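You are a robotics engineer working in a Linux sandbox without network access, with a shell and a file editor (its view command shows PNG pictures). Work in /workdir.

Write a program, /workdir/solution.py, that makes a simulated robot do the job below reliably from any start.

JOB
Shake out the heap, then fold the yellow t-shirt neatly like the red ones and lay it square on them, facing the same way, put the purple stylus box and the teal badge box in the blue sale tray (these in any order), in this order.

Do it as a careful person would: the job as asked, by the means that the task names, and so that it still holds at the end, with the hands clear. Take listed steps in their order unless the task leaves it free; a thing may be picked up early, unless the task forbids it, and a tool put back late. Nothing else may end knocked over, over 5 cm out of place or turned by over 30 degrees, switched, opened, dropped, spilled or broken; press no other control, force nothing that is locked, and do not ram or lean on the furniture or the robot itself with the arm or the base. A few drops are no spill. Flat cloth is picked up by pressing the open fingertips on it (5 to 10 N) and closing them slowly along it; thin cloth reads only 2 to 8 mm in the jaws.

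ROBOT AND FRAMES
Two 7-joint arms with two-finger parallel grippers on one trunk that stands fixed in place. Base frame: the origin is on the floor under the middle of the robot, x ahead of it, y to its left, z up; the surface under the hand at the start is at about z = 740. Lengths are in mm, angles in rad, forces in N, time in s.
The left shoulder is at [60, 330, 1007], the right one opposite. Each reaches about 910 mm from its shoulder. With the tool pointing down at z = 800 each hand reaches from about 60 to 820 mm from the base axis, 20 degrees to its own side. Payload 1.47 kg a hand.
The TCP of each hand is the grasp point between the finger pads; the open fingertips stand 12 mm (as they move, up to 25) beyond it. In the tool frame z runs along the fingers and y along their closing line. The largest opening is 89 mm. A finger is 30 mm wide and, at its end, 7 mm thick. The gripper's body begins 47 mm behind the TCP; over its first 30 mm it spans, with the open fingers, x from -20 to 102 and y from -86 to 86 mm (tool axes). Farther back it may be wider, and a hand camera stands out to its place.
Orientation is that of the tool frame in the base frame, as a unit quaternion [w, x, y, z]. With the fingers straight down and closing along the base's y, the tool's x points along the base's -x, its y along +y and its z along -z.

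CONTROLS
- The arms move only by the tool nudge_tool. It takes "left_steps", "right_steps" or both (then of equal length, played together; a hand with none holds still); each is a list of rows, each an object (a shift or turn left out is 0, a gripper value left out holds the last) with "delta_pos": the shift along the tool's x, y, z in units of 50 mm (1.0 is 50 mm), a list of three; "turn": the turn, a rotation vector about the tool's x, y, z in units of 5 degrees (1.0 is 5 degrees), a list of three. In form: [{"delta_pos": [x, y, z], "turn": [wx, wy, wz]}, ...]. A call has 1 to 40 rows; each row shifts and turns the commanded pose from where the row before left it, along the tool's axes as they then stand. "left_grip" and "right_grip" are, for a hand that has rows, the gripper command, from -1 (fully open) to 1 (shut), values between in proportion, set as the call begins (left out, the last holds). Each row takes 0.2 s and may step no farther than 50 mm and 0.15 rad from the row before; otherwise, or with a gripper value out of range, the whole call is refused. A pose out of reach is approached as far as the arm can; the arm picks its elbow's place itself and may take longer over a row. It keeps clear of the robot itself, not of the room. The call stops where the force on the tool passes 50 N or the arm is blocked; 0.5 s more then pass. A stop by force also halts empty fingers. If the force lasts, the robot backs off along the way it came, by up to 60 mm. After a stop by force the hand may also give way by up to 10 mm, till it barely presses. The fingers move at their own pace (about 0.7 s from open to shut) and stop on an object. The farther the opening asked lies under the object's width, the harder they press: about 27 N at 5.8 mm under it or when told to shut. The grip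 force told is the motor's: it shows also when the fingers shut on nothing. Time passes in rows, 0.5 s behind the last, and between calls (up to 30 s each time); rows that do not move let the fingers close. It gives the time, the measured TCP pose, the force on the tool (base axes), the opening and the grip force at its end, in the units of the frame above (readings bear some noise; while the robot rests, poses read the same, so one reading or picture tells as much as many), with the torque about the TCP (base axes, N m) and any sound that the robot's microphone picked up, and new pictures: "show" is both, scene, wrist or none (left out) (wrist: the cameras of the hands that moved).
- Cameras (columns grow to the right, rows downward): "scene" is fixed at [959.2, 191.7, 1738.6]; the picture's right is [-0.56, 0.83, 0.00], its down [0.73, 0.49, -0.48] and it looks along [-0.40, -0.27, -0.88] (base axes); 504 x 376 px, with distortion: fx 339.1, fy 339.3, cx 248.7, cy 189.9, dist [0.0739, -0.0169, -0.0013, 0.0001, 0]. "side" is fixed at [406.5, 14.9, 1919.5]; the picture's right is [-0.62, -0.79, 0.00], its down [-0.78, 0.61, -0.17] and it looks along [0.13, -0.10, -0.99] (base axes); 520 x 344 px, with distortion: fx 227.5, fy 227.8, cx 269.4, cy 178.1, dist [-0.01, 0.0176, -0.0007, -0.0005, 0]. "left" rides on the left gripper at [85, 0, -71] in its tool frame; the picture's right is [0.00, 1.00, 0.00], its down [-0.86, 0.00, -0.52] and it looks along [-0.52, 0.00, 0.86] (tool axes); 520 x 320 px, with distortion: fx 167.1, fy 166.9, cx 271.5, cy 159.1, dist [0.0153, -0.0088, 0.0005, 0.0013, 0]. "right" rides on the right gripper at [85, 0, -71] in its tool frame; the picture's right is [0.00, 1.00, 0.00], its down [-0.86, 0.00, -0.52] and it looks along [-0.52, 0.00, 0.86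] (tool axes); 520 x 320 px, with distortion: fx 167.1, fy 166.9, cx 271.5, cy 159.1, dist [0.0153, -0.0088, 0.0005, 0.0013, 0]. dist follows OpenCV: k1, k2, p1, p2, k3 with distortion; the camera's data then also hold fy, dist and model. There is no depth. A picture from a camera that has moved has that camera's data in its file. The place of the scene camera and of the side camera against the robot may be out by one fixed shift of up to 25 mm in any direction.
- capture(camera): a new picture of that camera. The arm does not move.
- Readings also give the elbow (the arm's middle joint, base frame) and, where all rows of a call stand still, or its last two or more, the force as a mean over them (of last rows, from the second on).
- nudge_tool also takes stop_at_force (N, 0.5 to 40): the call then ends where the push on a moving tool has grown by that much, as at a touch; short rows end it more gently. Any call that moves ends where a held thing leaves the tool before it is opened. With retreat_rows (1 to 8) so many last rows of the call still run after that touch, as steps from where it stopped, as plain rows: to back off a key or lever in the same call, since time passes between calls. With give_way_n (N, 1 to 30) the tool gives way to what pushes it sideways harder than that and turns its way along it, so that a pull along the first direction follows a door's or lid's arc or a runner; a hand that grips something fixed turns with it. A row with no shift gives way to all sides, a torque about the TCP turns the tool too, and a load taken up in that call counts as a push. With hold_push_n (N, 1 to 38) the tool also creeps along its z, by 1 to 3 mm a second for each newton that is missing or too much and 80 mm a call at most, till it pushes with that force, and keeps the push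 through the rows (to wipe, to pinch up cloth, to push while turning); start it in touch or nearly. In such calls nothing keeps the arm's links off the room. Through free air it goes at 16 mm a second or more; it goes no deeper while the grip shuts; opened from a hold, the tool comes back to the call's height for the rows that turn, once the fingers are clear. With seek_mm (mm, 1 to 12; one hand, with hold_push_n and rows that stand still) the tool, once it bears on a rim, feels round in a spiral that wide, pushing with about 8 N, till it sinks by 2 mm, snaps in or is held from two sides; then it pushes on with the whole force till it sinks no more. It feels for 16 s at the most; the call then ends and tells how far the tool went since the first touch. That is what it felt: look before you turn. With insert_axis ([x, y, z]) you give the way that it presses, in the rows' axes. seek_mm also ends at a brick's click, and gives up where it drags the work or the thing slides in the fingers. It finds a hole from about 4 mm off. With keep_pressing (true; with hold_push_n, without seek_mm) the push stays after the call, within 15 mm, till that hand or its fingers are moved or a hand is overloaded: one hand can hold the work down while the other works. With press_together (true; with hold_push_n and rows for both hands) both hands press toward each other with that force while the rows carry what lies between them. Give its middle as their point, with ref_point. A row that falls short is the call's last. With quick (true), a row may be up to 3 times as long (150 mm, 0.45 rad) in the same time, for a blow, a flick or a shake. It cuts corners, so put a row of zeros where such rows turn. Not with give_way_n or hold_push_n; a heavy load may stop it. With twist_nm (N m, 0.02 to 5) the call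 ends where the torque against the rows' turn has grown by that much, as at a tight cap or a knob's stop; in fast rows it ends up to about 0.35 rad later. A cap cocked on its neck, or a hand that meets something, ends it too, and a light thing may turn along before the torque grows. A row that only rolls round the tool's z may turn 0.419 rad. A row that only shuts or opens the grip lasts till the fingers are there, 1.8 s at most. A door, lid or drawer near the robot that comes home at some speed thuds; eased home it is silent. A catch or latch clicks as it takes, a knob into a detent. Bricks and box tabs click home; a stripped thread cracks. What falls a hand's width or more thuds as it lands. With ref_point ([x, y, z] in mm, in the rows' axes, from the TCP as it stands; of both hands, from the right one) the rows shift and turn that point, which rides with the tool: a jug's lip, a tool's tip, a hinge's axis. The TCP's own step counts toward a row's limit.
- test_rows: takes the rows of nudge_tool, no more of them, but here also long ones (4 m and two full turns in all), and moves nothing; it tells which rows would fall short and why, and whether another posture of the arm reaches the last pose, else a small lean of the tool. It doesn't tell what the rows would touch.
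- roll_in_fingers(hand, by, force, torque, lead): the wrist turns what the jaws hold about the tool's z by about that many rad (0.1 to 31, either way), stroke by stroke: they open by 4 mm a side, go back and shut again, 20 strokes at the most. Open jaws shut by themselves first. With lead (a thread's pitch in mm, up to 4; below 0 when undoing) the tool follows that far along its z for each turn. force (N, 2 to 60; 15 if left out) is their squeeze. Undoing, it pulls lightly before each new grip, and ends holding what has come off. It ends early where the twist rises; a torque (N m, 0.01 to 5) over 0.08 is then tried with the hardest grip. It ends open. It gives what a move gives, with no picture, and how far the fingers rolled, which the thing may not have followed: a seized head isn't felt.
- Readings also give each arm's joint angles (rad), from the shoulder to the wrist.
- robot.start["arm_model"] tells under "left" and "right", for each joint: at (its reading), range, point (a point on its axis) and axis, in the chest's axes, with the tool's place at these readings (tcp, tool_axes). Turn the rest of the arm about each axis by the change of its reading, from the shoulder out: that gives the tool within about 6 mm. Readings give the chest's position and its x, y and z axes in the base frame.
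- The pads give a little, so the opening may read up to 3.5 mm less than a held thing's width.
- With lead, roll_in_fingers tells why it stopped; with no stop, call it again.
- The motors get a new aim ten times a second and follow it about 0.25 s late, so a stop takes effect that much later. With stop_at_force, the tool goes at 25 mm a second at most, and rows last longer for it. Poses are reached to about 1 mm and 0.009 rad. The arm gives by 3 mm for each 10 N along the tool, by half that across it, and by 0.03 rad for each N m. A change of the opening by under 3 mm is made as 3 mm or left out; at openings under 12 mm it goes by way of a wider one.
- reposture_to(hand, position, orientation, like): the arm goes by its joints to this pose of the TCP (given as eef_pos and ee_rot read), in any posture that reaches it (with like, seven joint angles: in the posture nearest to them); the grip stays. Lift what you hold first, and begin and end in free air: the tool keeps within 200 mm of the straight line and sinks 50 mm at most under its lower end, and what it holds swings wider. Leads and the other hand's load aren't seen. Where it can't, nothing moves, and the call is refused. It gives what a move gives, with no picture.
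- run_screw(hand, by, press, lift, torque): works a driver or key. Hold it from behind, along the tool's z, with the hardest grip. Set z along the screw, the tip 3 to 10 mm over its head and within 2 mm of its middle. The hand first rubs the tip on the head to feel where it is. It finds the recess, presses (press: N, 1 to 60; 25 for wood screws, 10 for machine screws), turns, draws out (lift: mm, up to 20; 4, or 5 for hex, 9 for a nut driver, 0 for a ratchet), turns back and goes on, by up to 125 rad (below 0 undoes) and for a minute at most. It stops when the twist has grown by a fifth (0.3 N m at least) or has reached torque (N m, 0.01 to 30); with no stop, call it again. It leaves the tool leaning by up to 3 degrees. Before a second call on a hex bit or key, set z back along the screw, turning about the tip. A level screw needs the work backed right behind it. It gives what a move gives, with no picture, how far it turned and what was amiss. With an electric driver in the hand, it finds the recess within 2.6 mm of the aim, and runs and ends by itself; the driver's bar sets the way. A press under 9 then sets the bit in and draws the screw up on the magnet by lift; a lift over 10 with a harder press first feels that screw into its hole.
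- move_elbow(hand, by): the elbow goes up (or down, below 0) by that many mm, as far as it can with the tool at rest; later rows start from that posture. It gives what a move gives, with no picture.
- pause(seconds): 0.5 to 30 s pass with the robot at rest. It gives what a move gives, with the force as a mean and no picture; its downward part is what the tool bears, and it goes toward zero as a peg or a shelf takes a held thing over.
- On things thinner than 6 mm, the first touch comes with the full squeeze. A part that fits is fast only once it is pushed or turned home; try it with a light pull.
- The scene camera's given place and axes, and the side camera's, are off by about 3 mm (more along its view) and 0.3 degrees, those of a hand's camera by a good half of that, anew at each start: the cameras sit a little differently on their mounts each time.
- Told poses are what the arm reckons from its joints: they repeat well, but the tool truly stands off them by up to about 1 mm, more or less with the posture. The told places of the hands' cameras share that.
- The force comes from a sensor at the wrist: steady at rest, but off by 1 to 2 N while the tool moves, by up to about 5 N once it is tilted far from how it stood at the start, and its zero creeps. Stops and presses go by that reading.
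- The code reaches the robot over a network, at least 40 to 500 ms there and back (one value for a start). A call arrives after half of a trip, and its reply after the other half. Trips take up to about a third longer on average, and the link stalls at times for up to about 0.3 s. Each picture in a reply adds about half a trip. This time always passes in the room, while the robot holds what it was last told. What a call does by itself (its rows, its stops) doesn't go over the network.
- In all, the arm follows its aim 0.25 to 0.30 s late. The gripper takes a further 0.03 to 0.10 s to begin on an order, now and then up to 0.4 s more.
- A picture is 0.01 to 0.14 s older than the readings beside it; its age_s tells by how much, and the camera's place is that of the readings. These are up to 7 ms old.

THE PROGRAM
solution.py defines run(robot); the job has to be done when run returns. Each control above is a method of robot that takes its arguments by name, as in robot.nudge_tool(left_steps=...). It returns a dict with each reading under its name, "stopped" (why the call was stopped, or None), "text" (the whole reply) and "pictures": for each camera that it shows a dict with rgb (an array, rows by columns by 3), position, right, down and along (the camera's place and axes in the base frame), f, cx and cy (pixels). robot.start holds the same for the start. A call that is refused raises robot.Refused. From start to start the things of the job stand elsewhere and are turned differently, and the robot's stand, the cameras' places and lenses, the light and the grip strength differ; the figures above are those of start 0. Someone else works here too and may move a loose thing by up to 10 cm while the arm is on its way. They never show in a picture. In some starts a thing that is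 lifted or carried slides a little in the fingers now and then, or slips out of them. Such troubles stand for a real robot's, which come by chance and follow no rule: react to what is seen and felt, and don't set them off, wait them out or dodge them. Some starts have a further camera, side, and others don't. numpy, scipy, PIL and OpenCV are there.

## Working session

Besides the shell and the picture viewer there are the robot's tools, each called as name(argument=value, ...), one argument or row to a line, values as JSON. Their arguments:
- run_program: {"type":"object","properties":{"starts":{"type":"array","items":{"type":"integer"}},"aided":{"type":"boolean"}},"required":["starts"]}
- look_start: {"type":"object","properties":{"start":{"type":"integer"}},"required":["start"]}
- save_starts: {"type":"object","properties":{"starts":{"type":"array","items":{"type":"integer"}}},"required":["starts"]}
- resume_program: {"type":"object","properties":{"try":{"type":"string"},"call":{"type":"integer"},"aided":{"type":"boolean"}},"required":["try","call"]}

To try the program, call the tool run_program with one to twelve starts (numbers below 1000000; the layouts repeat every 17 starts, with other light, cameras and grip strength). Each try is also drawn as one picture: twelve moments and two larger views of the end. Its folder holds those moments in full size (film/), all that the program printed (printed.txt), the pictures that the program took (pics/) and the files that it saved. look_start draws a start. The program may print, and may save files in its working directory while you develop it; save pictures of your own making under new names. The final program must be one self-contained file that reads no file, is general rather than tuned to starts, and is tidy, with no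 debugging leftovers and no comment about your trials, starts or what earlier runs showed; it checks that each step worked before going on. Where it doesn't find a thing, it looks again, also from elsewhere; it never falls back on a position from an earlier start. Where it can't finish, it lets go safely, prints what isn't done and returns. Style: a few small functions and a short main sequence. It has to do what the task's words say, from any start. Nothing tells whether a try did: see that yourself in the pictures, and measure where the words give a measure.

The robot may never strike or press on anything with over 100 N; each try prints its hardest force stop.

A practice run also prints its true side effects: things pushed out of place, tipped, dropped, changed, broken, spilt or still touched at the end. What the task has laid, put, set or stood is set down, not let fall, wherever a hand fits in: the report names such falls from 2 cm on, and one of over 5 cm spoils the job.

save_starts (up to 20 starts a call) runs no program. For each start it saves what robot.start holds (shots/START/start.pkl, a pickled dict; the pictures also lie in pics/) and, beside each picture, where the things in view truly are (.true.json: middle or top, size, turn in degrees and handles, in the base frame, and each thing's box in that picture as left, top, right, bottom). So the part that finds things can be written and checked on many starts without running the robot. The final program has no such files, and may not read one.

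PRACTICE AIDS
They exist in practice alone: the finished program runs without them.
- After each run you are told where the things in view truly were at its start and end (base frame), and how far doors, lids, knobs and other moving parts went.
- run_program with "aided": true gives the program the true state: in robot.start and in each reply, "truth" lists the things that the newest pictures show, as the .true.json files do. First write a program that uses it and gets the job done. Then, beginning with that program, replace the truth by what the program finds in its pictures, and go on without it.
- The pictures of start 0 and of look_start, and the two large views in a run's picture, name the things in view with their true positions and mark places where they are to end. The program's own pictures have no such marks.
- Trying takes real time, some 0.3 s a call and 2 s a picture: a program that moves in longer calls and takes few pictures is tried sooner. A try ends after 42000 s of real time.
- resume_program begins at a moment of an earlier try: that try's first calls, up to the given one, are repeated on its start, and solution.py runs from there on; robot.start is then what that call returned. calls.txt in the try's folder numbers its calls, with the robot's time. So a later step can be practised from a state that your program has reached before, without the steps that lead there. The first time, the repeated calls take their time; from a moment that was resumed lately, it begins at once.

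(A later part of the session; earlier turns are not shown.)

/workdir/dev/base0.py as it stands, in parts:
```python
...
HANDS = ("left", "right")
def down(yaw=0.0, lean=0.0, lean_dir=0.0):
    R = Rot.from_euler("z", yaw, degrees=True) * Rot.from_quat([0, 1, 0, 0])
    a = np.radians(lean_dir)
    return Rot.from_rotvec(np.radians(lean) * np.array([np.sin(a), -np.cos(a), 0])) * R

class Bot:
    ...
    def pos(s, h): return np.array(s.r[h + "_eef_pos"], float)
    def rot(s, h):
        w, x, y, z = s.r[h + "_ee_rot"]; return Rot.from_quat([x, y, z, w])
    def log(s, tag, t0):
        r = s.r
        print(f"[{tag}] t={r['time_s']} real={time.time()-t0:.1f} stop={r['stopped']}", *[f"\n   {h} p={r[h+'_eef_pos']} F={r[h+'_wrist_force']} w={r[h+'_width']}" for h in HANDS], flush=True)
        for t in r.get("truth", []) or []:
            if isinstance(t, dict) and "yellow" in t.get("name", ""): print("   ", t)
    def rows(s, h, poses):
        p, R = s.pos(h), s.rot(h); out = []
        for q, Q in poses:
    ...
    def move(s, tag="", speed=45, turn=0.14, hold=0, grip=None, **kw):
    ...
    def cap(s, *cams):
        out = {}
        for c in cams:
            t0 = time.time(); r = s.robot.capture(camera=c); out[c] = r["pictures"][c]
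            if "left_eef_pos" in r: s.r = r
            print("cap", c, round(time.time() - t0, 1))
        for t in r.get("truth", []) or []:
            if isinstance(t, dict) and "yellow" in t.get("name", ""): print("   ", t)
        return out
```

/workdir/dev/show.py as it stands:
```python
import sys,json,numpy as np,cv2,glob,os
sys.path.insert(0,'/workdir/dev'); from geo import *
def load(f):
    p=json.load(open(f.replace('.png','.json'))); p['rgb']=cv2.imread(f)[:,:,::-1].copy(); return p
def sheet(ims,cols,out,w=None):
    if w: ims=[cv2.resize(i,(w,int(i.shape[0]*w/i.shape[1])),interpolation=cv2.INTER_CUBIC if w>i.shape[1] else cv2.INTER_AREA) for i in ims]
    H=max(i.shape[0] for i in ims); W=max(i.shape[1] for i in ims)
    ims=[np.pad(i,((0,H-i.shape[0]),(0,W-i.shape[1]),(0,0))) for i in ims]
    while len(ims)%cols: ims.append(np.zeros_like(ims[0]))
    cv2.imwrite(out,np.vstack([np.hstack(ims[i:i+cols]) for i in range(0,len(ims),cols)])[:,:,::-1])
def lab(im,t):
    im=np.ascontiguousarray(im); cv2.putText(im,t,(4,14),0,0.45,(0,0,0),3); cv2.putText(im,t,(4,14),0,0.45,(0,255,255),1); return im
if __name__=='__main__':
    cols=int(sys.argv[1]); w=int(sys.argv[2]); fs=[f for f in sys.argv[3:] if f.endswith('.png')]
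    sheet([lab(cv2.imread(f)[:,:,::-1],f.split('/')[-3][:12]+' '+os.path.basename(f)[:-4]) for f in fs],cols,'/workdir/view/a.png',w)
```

View /workdir/view/a.png

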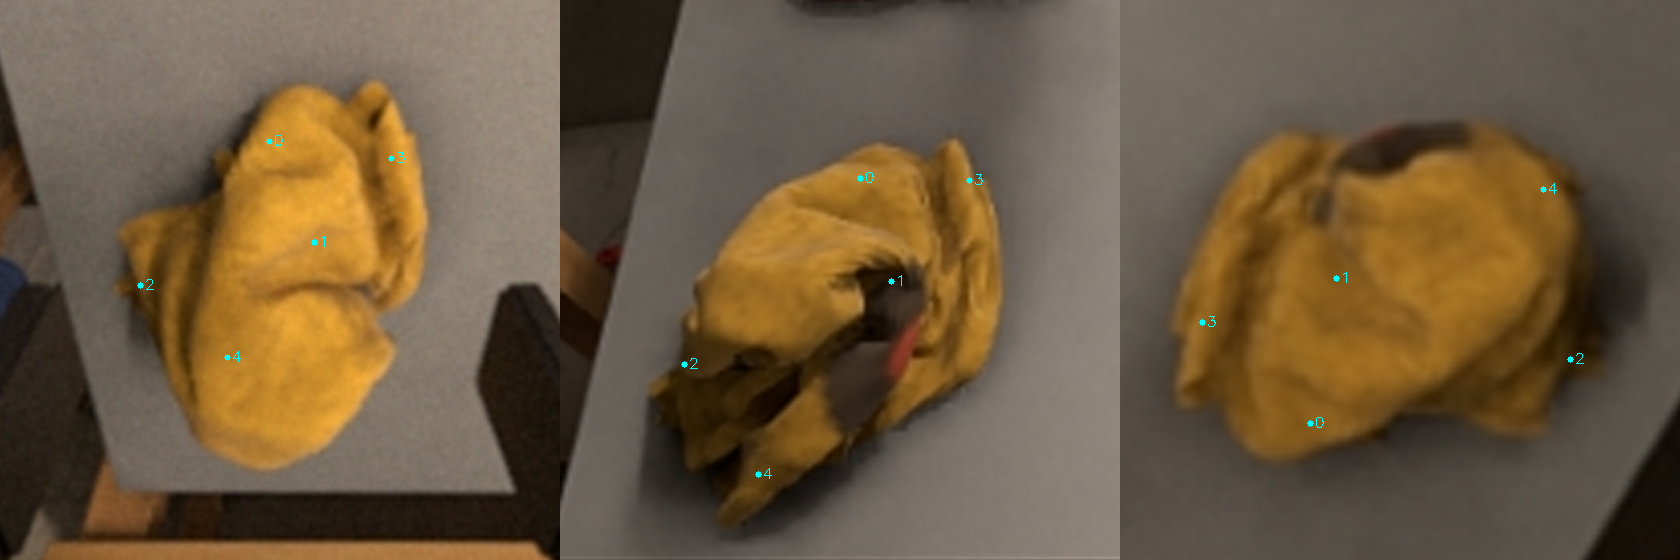

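```bash
cd /workdir && python3 - <<'E'
s=open('dev/base0.py').read()
s=s.replace('''        print(f"[{tag}] t={r['time_s']} real={time.time()-t0:.1f} stop={r['stopped']}", *[f"\\n   {h} p={r[h+'_eef_pos']} F={r[h+'_wrist_force']} w={r[h+'_width']}" for h in HANDS], flush=True)
        for t in r.get("truth", []) or []:
            if isinstance(t, dict) and "yellow" in t.get("name", ""): print("   ", t)
''','''        open("log.txt", "a").write(f"{time.strftime('%H:%M:%S')} [{tag}] t={r['time_s']} real={time.time()-t0:.0f} stop={r['stopped']} " + " ".join(f"{h[0].upper()}{np.round(r[h+'_eef_pos']).astype(int).tolist()} F{r[h+'_wrist_force']} w{r[h+'_width']}" for h in HANDS) + "\\n")
        for t in r.get("truth", []) or []:
            if isinstance(t, dict) and "yellow" in t.get("name", ""):
                s.shirt = t
                open("log.txt", "a").write(f"      own {np.array(t.get('own_corners', 0)).astype(int).tolist()} neck {t.get('neck')} open {t.get('lies_open')}\\n")
''')
s=s.replace('''            print("cap", c, round(time.time() - t0, 1))
        for t in r.get("truth", []) or []:
            if isinstance(t, dict) and "yellow" in t.get("name", ""): print("   ", t)
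''','''        s.log("cap", t0)
''')
s+='''
SH = {"left": np.array([60, 330.]), "right": np.array([60, -330.])}
def nat(h, p, lean=0.0, roll=0.0, d=None):
    if d is None: d = np.degrees(np.arctan2(p[1] - SH[h][1], p[0] - SH[h][0]))
    return (np.array(p, float), down(d + 180 + roll, lean, d))
'''
open('dev/base0.py','w').write(s)
E
cat > dev/e2.py <<'E'
def shake(b, h, n=3, amp=110):
    p, R = b.pos(h), b.rot(h)
    b.move("shake", speed=149, quick=True, **{h: [(p + [0, 0, -amp * (k % 2 == 0)], R) for k in range(2 * n)]}, hold=5)

def regrasp(b, h, o, yc):
    P = np.array(b.shirt["own_corners"]); t = P[np.argmin(P[:, 2])]
    d = -45 if h == "left" else 45
    _, R = nat(h, t, 65, d=d); z = R.apply([0, 0, 1])
    b.move("near", speed=100, turn=0.3, quick=True, **{h: (t + [0, 0, 20] - 120 * z, R)}, show="both")
    P = np.array(b.shirt["own_corners"]); t = P[np.argmin(P[:, 2])]
    b.move("in", **{h: (t + [0, 0, 15] + 10 * z, R)}, show="wrist")
    b.move("close", **{h: (b.pos(h) + [0, 0, 1], None)}, grip=1, hold=4, show="both")

def run(robot):
    b = Bot(robot)
    T = {t["name"]: t for t in robot.start["truth"]}
    y = T["yellow t-shirt"]; c = np.array(y["centre"]); yc = T["purple stylus box"]["centre"][1] - 390
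    mode = {415: 0, 384: 1, 402: 2}[int(round(b.pos("left")[0] - 0.1))]
    b.move("turn", speed=100, turn=0.4, quick=True,
           right=[([450, -250, 1050], down(-90)), nat("right", [c[0]-60, c[1], 980], 20)],
           left=[([400, 300, 1050], down(90)), nat("left", [400, 400, 1050], 40, d=-45)], show="wrist")
    if mode == 0: g = np.array([c[0], c[1], 835]); roll = 0
    if mode == 1: g = np.array(y["own_corners"][3]) + [0, 0, 25]; roll = 0
    if mode == 2: g = np.array(y["own_corners"][2]) + [0, 0, 25]; roll = 0
    b.move("above", right=[nat("right", g + [0, 0, 110], 20, roll), nat("right", g, 20, roll)], show="wrist")
    b.move("close", right=(b.pos("right") + [0, 0, 1], None), grip=1, hold=4, show="wrist")
    b.move("lift", speed=90, turn=0.3, quick=True, right=[nat("right", [g[0]-50, g[1]+50, 1150], 40), nat("right", [520, yc, 1400], 75)], hold=3, show="both")
    shake(b, "right")
    b.cap("scene", "left")
    low = min(p[2] for p in b.shirt["own_corners"])
    b.move("adjust", right=(b.pos("right") + [0, 0, min(60, 900 - low)], None), hold=2, show="scene")
    regrasp(b, "left", "right", yc)
    b.move("spread", speed=80, turn=0.3, quick=True, right=nat("right", [520, yc - 150, 1300], 75), left=nat("left", [520, yc + 100, 1300], 75), show="both")
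    b.move("open", right=(b.pos("right") + [-60, -100, 0], None), grip=-1, hold=2)
    b.move("hang", speed=80, turn=0.3, quick=True, right=nat("right", [400, -330, 1050], 50, d=45), left=nat("left", [520, yc, 1450], 80), hold=5, show="both")
    b.cap("side")
E
cat dev/base0.py dev/e2.py > solution.py
```

```text
(no output)
```

run_program(
  starts=[2,5,7],
  aided=true,
)

```text
start 2: the program ran to its end; ended at 29 s after 15 calls; force stops 0; side effects: none; picture: runs/003_start2/film.png
truly, at the start (base frame, mm): yellow t-shirt middle [781.0, -376.0, 775.0], its own corners (two of the hem, then the upper outer ends) [[705.0, -348.0, 742.0], [783.0, -353.0, 741.0], [769.0, -475.0, 741.0], [744.0, -288.0, 743.0]], the middle of its top edge [855.0, -452.0, 742.0], 17% lying open; purple stylus box middle [603.0, 420.0, 761.0], turned -87.0 degrees; sale tray top [723.0, 420.0, 753.0], turned -90.0 degrees; teal badge box middle [523.0, 474.0, 763.0], turned -73.0 degrees; folded red t-shirt middle [462.0, -362.0, 771.0], turned -86.0 degrees; folded red t-shirt middle [475.0, -367.0, 750.0], turned -88.0 degrees; sale board middle [643.0, 420.0, 744.0], turned -90.0 degrees
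truly, at the end (base frame, mm): yellow t-shirt middle [524.0, -45.0, 764.0], its own corners (two of the hem, then the upper outer ends) [[525.0, -101.0, 741.0], [528.0, -72.0, 743.0], [627.0, -5.0, 748.0], [493.0, -36.0, 741.0]], the middle of its top edge [531.0, 64.0, 742.0], 21% lying open; purple stylus box middle [603.0, 420.0, 761.0], turned -87.0 degrees; sale tray top [723.0, 420.0, 753.0], turned -90.0 degrees; teal badge box middle [523.0, 474.0, 763.0], turned -73.0 degrees; folded red t-shirt middle [462.0, -362.0, 771.0], turned -86.0 degrees; folded red t-shirt middle [475.0, -367.0, 750.0], turned -88.0 degrees

start 5: the program ran to its end; ended at 30 s after 15 calls; force stops 0; side effects: sale tee is still touched; picture: runs/003_start5/film.png
truly, at the start (base frame, mm): yellow t-shirt middle [710.0, -351.0, 775.0], its own corners (two of the hem, then the upper outer ends) [[632.0, -331.0, 742.0], [710.0, -328.0, 741.0], [708.0, -451.0, 741.0], [665.0, -268.0, 743.0]], the middle of its top edge [792.0, -419.0, 742.0], 18% lying open; purple stylus box middle [551.0, 422.0, 761.0], turned -81.0 degrees; sale tray top [670.0, 434.0, 753.0], turned -84.0 degrees; teal badge box middle [410.0, 482.0, 761.0], turned -168.0 degrees; sale board middle [591.0, 426.0, 744.0], turned -84.0 degrees; folded red t-shirt middle [393.0, -370.0, 771.0], turned -91.0 degrees; folded red t-shirt middle [402.0, -379.0, 750.0], turned -94.0 degrees
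truly, at the end (base frame, mm): yellow t-shirt middle [521.0, 9.0, 1180.0], its own corners (two of the hem, then the upper outer ends) [[598.0, 15.0, 1208.0], [531.0, 23.0, 1442.0], [547.0, 36.0, 1098.0], [469.0, -13.0, 940.0]], the middle of its top edge [537.0, -59.0, 1005.0], 11% lying open; purple stylus box middle [551.0, 422.0, 761.0], turned -81.0 degrees; sale tray top [670.0, 434.0, 753.0], turned -84.0 degrees; teal badge box middle [410.0, 482.0, 761.0], turned -168.0 degrees; folded red t-shirt middle [393.0, -370.0, 771.0], turned -91.0 degrees; folded red t-shirt middle [402.0, -379.0, 750.0], turned -94.0 degrees

start 7: the program ran to its end; ended at 39 s after 15 calls; force stops 0; side effects: none; picture: runs/003_start7/film.png
truly, at the start (base frame, mm): yellow t-shirt middle [777.0, -361.0, 775.0], its own corners (two of the hem, then the upper outer ends) [[697.0, -354.0, 742.0], [773.0, -338.0, 741.0], [790.0, -460.0, 741.0], [719.0, -286.0, 743.0]], the middle of its top edge [868.0, -417.0, 742.0], 17% lying open; purple stylus box middle [601.0, 428.0, 761.0], turned -92.0 degrees; sale tray top [720.0, 419.0, 753.0], turned -95.0 degrees; teal badge box middle [513.0, 463.0, 763.0], turned 56.0 degrees; folded red t-shirt middle [461.0, -392.0, 771.0], turned -85.0 degrees
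truly, at the end (base frame, mm): yellow t-shirt middle [553.0, 148.0, 759.0], its own corners (two of the hem, then the upper outer ends) [[478.0, 289.0, 750.0], [473.0, 20.0, 742.0], [608.0, 295.0, 752.0], [632.0, -6.0, 745.0]], the middle of its top edge [543.0, 240.0, 771.0], 29% lying open; purple stylus box middle [601.0, 428.0, 761.0], turned -92.0 degrees; sale tray top [720.0, 419.0, 753.0], turned -95.0 degrees; teal badge box middle [513.0, 463.0, 763.0], turned 56.0 degrees; folded red t-shirt middle [461.0, -392.0, 771.0], turned -85.0 degrees; folded red t-shirt middle [475.0, -396.0, 750.0], turned -88.0 degrees
```

```bash
cd /workdir; for d in runs/003* runs/004* runs/005*; do echo $d; cat $d/log.txt; done
```

```text
runs/003_start2
10:06:19 [turn] t=3.2 real=11 stop=None L[400, 400, 1050] F[0.4, 0.9, 0.5] w88.8 R[721, -377, 981] F[0.2, 0.6, -0.4] w88.8
      own [[705, -348, 742], [783, -353, 741], [769, -475, 741], [744, -288, 743]] neck [855.0, -452.0, 742.0] open 0.17
10:07:08 [above] t=5.8 real=49 stop=None L[400, 400, 1050] F[0.3, 0.7, 0.5] w88.8 R[781, -374, 835] F[0.7, 0.6, 0.2] w88.8
      own [[705, -348, 742], [783, -353, 741], [769, -475, 741], [744, -288, 743]] neck [855.0, -452.0, 742.0] open 0.17
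10:09:47 [close] t=9.2 real=159 stop=None L[400, 400, 1050] F[0.4, 0.8, 0.5] w88.8 R[781, -374, 835] F[0.3, 0.3, 0.0] w7.7
      own [[705, -348, 742], [783, -353, 741], [769, -475, 741], [744, -288, 743]] neck [856.0, -452.0, 742.0] open 0.17
10:12:20 [lift] t=12.5 real=152 stop=None L[400, 400, 1050] F[0.4, 0.8, 0.4] w88.8 R[519, 30, 1400] F[0.9, 0.1, -1.0] w6.7
      own [[575, 15, 1165], [544, 64, 1254], [621, 102, 1200], [476, 42, 1118]] neck [620.0, 131.0, 1230.0] open 0.13
10:13:55 [shake] t=15.4 real=95 stop=None L[400, 400, 1050] F[0.3, 1.0, 0.7] w88.8 R[518, 30, 1399] F[0.5, 0.5, -1.1] w6.7
      own [[576, 17, 1158], [548, 51, 1246], [601, 82, 1189], [501, 6, 1104]] neck [606.0, 114.0, 1218.0] open 0.11
10:14:02 [cap] t=15.4 real=4 stop=None L[400, 400, 1050] F[0.3, 1.0, 0.7] w88.8 R[518, 30, 1399] F[0.5, 0.5, -1.1] w6.7
      own [[576, 17, 1158], [548, 51, 1246], [601, 82, 1189], [501, 6, 1104]] neck [606.0, 114.0, 1218.0] open 0.11
10:15:10 [adjust] t=17.6 real=67 stop=None L[400, 400, 1050] F[0.4, 1.1, 0.6] w88.8 R[519, 29, 1195] F[0.6, 0.0, -1.1] w6.7
      own [[577, 23, 953], [547, 52, 1042], [597, 87, 984], [497, 20, 898]] neck [602.0, 118.0, 1012.0] open 0.11
10:16:00 [near] t=19.4 real=50 stop=None L[420, 97, 970] F[-0.5, 1.8, 0.4] w88.8 R[519, 30, 1196] F[1.0, -0.1, -1.1] w6.7
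      own [[574, 25, 953], [549, 51, 1043], [599, 90, 985], [497, 20, 898]] neck [602.0, 120.0, 1013.0] open 0.11
10:16:45 [in] t=20.7 real=45 stop=None L[504, 14, 909] F[-0.2, 1.9, 0.2] w88.8 R[519, 30, 1195] F[1.1, 0.2, -1.5] w6.7
      own [[581, 20, 954], [550, 51, 1042], [599, 93, 985], [520, -26, 907]] neck [600.0, 132.0, 1016.0] open 0.1
10:18:05 [close] t=23.3 real=80 stop=None L[504, 13, 910] F[-0.2, 1.8, 0.4] w0.0 R[519, 30, 1195] F[1.0, 0.1, -1.0] w6.7
      own [[580, 23, 954], [549, 51, 1042], [599, 92, 984], [519, -25, 907]] neck [601.0, 130.0, 1016.0] open 0.1
10:19:11 [spread] t=25.3 real=66 stop=None L[521, 129, 1300] F[-0.9, 3.0, 1.1] w0.0 R[520, -120, 1299] F[1.3, -0.5, -1.3] w6.7
      own [[552, -141, 1059], [544, -137, 1152], [638, -98, 1094], [496, -143, 1007]] neck [611.0, -70.0, 1106.0] open 0.1
10:19:45 [open] t=27.1 real=34 stop=None L[521, 129, 1300] F[-1.0, 3.0, 0.7] w0.0 R[460, -220, 1300] F[1.1, -0.3, -1.0] w88.3
      own [[525, -101, 741], [528, -72, 743], [627, -5, 748], [493, -36, 741]] neck [531.0, 64.0, 742.0] open 0.21
10:19:56 [hang] t=28.7 real=11 stop=stopped in row 6 (right hand): the arm was blocked; the commanded pose is now the measured one L[520, 33, 1444] F[-0.8, 2.6, 0.6] w0.0 R[401, -321, 1057] F[1.0, 0.0, -0.3] w88.3
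      own [[525, -101, 741], [528, -72, 743], [627, -5, 748], [493, -36, 741]] neck [531.0, 64.0, 742.0] open 0.21
10:19:57 [cap] t=28.7 real=1 stop=stopped in row 6 (right hand): the arm was blocked; the commanded pose is now the measured one L[520, 33, 1444] F[-0.8, 2.6, 0.6] w0.0 R[401, -321, 1057] F[1.0, 0.0, -0.3] w88.3
      own [[525, -101, 741], [528, -72, 743], [627, -5, 748], [493, -36, 741]] neck [531.0, 64.0, 742.0] open 0.21
runs/003_start5
10:06:21 [turn] t=2.6 real=8 stop=None L[400, 400, 1050] F[0.1, 0.4, 0.9] w88.8 R[650, -351, 979] F[-0.4, 0.2, -0.4] w88.8
      own [[632, -331, 742], [710, -328, 741], [708, -451, 741], [665, -268, 743]] neck [792.0, -419.0, 742.0] open 0.18
10:06:53 [above] t=4.5 real=32 stop=None L[400, 400, 1050] F[0.3, 0.3, 0.9] w88.8 R[665, -267, 769] F[-0.2, 0.7, 1.0] w88.8
      own [[633, -331, 741], [712, -329, 741], [708, -451, 741], [665, -267, 743]] neck [793.0, -419.0, 742.0] open 0.18
10:09:23 [close] t=7.5 real=150 stop=None L[400, 400, 1050] F[0.2, 0.4, 1.0] w88.8 R[666, -268, 774] F[-0.1, -0.7, 5.7] w9.2
      own [[634, -300, 741], [709, -312, 741], [695, -430, 741], [671, -244, 748]] neck [790.0, -401.0, 742.0] open 0.17
10:12:06 [lift] t=10.8 real=162 stop=None L[400, 400, 1050] F[-0.1, 0.5, 0.8] w88.8 R[524, 35, 1396] F[-0.5, 0.0, -0.5] w8.8
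      own [[524, 25, 1130], [532, 9, 1047], [640, 76, 1094], [540, 59, 1368]] neck [610.0, 89.0, 1255.0] open 0.11
10:13:52 [shake] t=13.6 real=106 stop=None L[400, 400, 1050] F[0.3, 0.4, 0.8] w88.8 R[524, 35, 1396] F[-0.6, -0.1, -0.5] w8.8
      own [[524, 3, 1118], [544, 15, 1036], [564, 52, 1065], [539, 61, 1364]] neck [585.0, 103.0, 1244.0] open 0.1
10:14:02 [cap] t=13.6 real=7 stop=None L[400, 400, 1050] F[0.3, 0.4, 0.8] w88.8 R[524, 35, 1396] F[-0.6, -0.1, -0.5] w8.8
      own [[524, 3, 1118], [544, 15, 1036], [564, 52, 1065], [539, 61, 1364]] neck [585.0, 103.0, 1244.0] open 0.1
10:15:12 [adjust] t=15.7 real=70 stop=None L[400, 400, 1050] F[0.3, 0.4, 0.7] w88.8 R[524, 34, 1259] F[-0.5, 0.1, -0.8] w8.8
      own [[520, 8, 982], [537, 21, 899], [559, 56, 929], [539, 61, 1228]] neck [584.0, 102.0, 1108.0] open 0.1
10:16:02 [near] t=17.2 real=50 stop=None L[460, 99, 970] F[0.3, 0.9, 1.8] w88.8 R[523, 35, 1260] F[-1.4, 0.9, -0.8] w8.8
      own [[520, 7, 982], [539, 19, 899], [561, 54, 929], [538, 62, 1228]] neck [588.0, 103.0, 1108.0] open 0.1
10:17:00 [in] t=18.9 real=58 stop=None L[545, 11, 911] F[-0.1, 1.0, 2.4] w88.8 R[524, 34, 1260] F[-1.3, 0.7, -1.2] w8.8
      own [[531, -4, 983], [552, 1, 900], [577, 41, 931], [539, 61, 1228]] neck [587.0, 102.0, 1108.0] open 0.11
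10:18:18 [close] t=21.1 real=78 stop=None L[545, 12, 911] F[-0.1, 1.1, 1.5] w2.1 R[524, 34, 1260] F[-0.8, 0.3, -1.1] w8.8
      own [[533, -6, 983], [553, 3, 900], [571, 43, 930], [539, 61, 1228]] neck [586.0, 102.0, 1108.0] open 0.11
10:19:48 [spread] t=24.0 real=90 stop=None L[521, 133, 1301] F[-0.9, 1.7, 1.6] w2.1 R[521, -116, 1300] F[-0.5, 0.5, -0.6] w8.8
      own [[501, 100, 1259], [534, 127, 1292], [570, -32, 986], [542, -92, 1270]] neck [595.0, -48.0, 1153.0] open 0.18
10:20:35 [open] t=26.5 real=47 stop=None L[522, 133, 1300] F[-0.8, 2.0, 1.2] w2.1 R[460, -218, 1300] F[-0.3, 0.3, -0.1] w88.8
      own [[605, 158, 1061], [534, 128, 1291], [554, 198, 955], [487, 150, 789]] neck [558.0, 124.0, 849.0] open 0.13
10:21:23 [hang] t=29.6 real=47 stop=None L[519, 31, 1450] F[-0.5, 1.9, 1.5] w2.1 R[399, -330, 1051] F[-0.7, 0.2, 0.1] w88.8
      own [[599, 11, 1208], [531, 23, 1443], [548, 32, 1098], [470, -12, 940]] neck [534.0, -63.0, 1006.0] open 0.11
10:21:27 [cap] t=29.6 real=4 stop=None L[519, 31, 1450] F[-0.5, 1.9, 1.5] w2.1 R[399, -330, 1051] F[-0.7, 0.2, 0.1] w88.8
      own [[599, 11, 1208], [531, 23, 1443], [548, 32, 1098], [470, -12, 940]] neck [534.0, -63.0, 1006.0] open 0.11
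runs/003_start7
10:06:20 [turn] t=2.9 real=10 stop=None L[400, 400, 1051] F[0.5, 0.0, 0.2] w88.8 R[716, -362, 980] F[-0.3, 0.0, -0.3] w88.8
      own [[697, -354, 742], [773, -338, 741], [790, -460, 741], [719, -286, 743]] neck [868.0, -417.0, 742.0] open 0.17
10:07:09 [above] t=5.6 real=49 stop=None L[400, 400, 1051] F[0.7, 0.0, 0.2] w88.8 R[792, -460, 769] F[-0.2, 0.1, 2.8] w88.8
      own [[696, -354, 742], [773, -338, 741], [787, -459, 741], [719, -286, 743]] neck [868.0, -417.0, 742.0] open 0.18
10:10:34 [close] t=9.2 real=205 stop=None L[400, 400, 1051] F[0.4, -0.1, 0.2] w88.8 R[795, -458, 778] F[0.2, 1.9, 11.5] w8.8
      own [[696, -370, 742], [775, -371, 741], [792, -473, 749], [721, -300, 743]] neck [873.0, -443.0, 742.0] open 0.18
10:13:55 [lift] t=13.3 real=201 stop=None L[400, 400, 1050] F[0.5, -0.1, 0.1] w88.8 R[529, 39, 1393] F[-0.4, 0.8, -0.9] w7.2
      own [[529, -20, 1200], [579, 31, 1243], [563, 45, 1372], [494, -25, 1054]] neck [606.0, 51.0, 1109.0] open 0.1
10:15:46 [shake] t=16.9 real=111 stop=None L[400, 400, 1050] F[0.5, -0.2, 0.2] w88.8 R[529, 39, 1393] F[-0.4, 0.5, -0.9] w7.2
      own [[556, -34, 1200], [576, 44, 1237], [562, 42, 1370], [510, -49, 1047]] neck [601.0, 40.0, 1097.0] open 0.1
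10:16:29 [cap] t=16.9 real=29 stop=None L[400, 400, 1050] F[0.5, -0.2, 0.2] w88.8 R[529, 39, 1393] F[-0.4, 0.5, -0.9] w7.2
      own [[556, -34, 1200], [576, 44, 1237], [562, 42, 1370], [510, -49, 1047]] neck [601.0, 40.0, 1097.0] open 0.1
10:17:35 [adjust] t=20.4 real=66 stop=None L[400, 400, 1050] F[0.7, -0.2, 0.2] w88.8 R[530, 39, 1246] F[0.0, 0.3, -0.8] w7.2
      own [[539, -29, 1048], [573, 42, 1089], [562, 41, 1223], [487, -18, 893]] neck [587.0, 25.0, 950.0] open 0.1
10:18:44 [near] t=22.8 real=68 stop=None L[410, 59, 964] F[0.8, -0.1, 0.2] w88.8 R[529, 39, 1246] F[-0.7, 0.6, -1.0] w7.2
      own [[540, -31, 1050], [573, 42, 1090], [561, 42, 1223], [485, -13, 893]] neck [585.0, 23.0, 951.0] open 0.11
10:19:51 [in] t=25.6 real=68 stop=None L[492, -19, 905] F[0.7, 0.0, 0.1] w88.8 R[529, 38, 1246] F[-0.3, 0.5, -0.9] w7.2
      own [[549, -34, 1051], [576, 44, 1090], [562, 41, 1223], [504, -61, 902]] neck [603.0, 36.0, 952.0] open 0.09
10:21:09 [close] t=29.2 real=78 stop=None L[492, -19, 905] F[0.7, 0.1, -0.1] w0.0 R[529, 38, 1246] F[-0.3, 0.5, -0.8] w7.2
      own [[558, -36, 1054], [573, 42, 1089], [562, 41, 1223], [504, -92, 915]] neck [599.0, 33.0, 951.0] open 0.1
10:23:00 [spread] t=32.3 real=111 stop=None L[520, 138, 1300] F[1.4, 0.9, -0.5] w0.0 R[520, -111, 1300] F[0.2, 0.9, -0.5] w6.8
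      own [[492, -105, 1091], [532, -49, 1156], [552, -113, 1271], [537, 112, 1258]] neck [507.0, 77.0, 1142.0] open 0.16
10:24:08 [open] t=34.9 real=68 stop=None L[519, 138, 1300] F[1.5, -0.1, -0.1] w0.0 R[459, -211, 1299] F[-0.4, 0.5, 0.0] w88.8
      own [[478, 289, 750], [473, 20, 742], [608, 295, 752], [632, -6, 745]] neck [543.0, 240.0, 771.0] open 0.29
10:24:24 [hang] t=37.6 real=17 stop=None L[520, 39, 1450] F[1.1, 0.1, -0.3] w0.0 R[400, -330, 1051] F[-0.3, 0.6, 0.0] w88.8
      own [[478, 289, 750], [473, 20, 742], [608, 295, 752], [632, -6, 745]] neck [543.0, 240.0, 771.0] open 0.29
10:24:28 [cap] t=37.6 real=3 stop=None L[520, 39, 1450] F[1.1, 0.1, -0.3] w0.0 R[400, -330, 1051] F[-0.3, 0.6, 0.0] w88.8
      own [[478, 289, 750], [473, 20, 742], [608, 295, 752], [632, -6, 745]] neck [543.0, 240.0, 771.0] open 0.29
runs/004*
runs/005*cat: 'runs/004*/log.txt': No such file or directory
cat: 'runs/005*/log.txt': No such file or directory
```

```bash
cd /workdir; ls runs/003_start5/pics | grep png | tr '\n' ' '; python3 dev/show.py 4 440 $(ls runs/003_start5/pics/*.png | grep -v 000_ | tail -20)
```

```text
000_left.png 000_right.png 000_scene.png 000_side.png 001_left.png 001_right.png 002_right.png 003_right.png 005_right.png 005_scene.png 007_scene.png 008_left.png 009_scene.png 010_left.png 010_scene.png 011_left.png 012_left.png 012_scene.png 013_left.png 013_right.png 013_scene.png 015_left.png 015_right.png 015_scene.png 016_side.png 
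```

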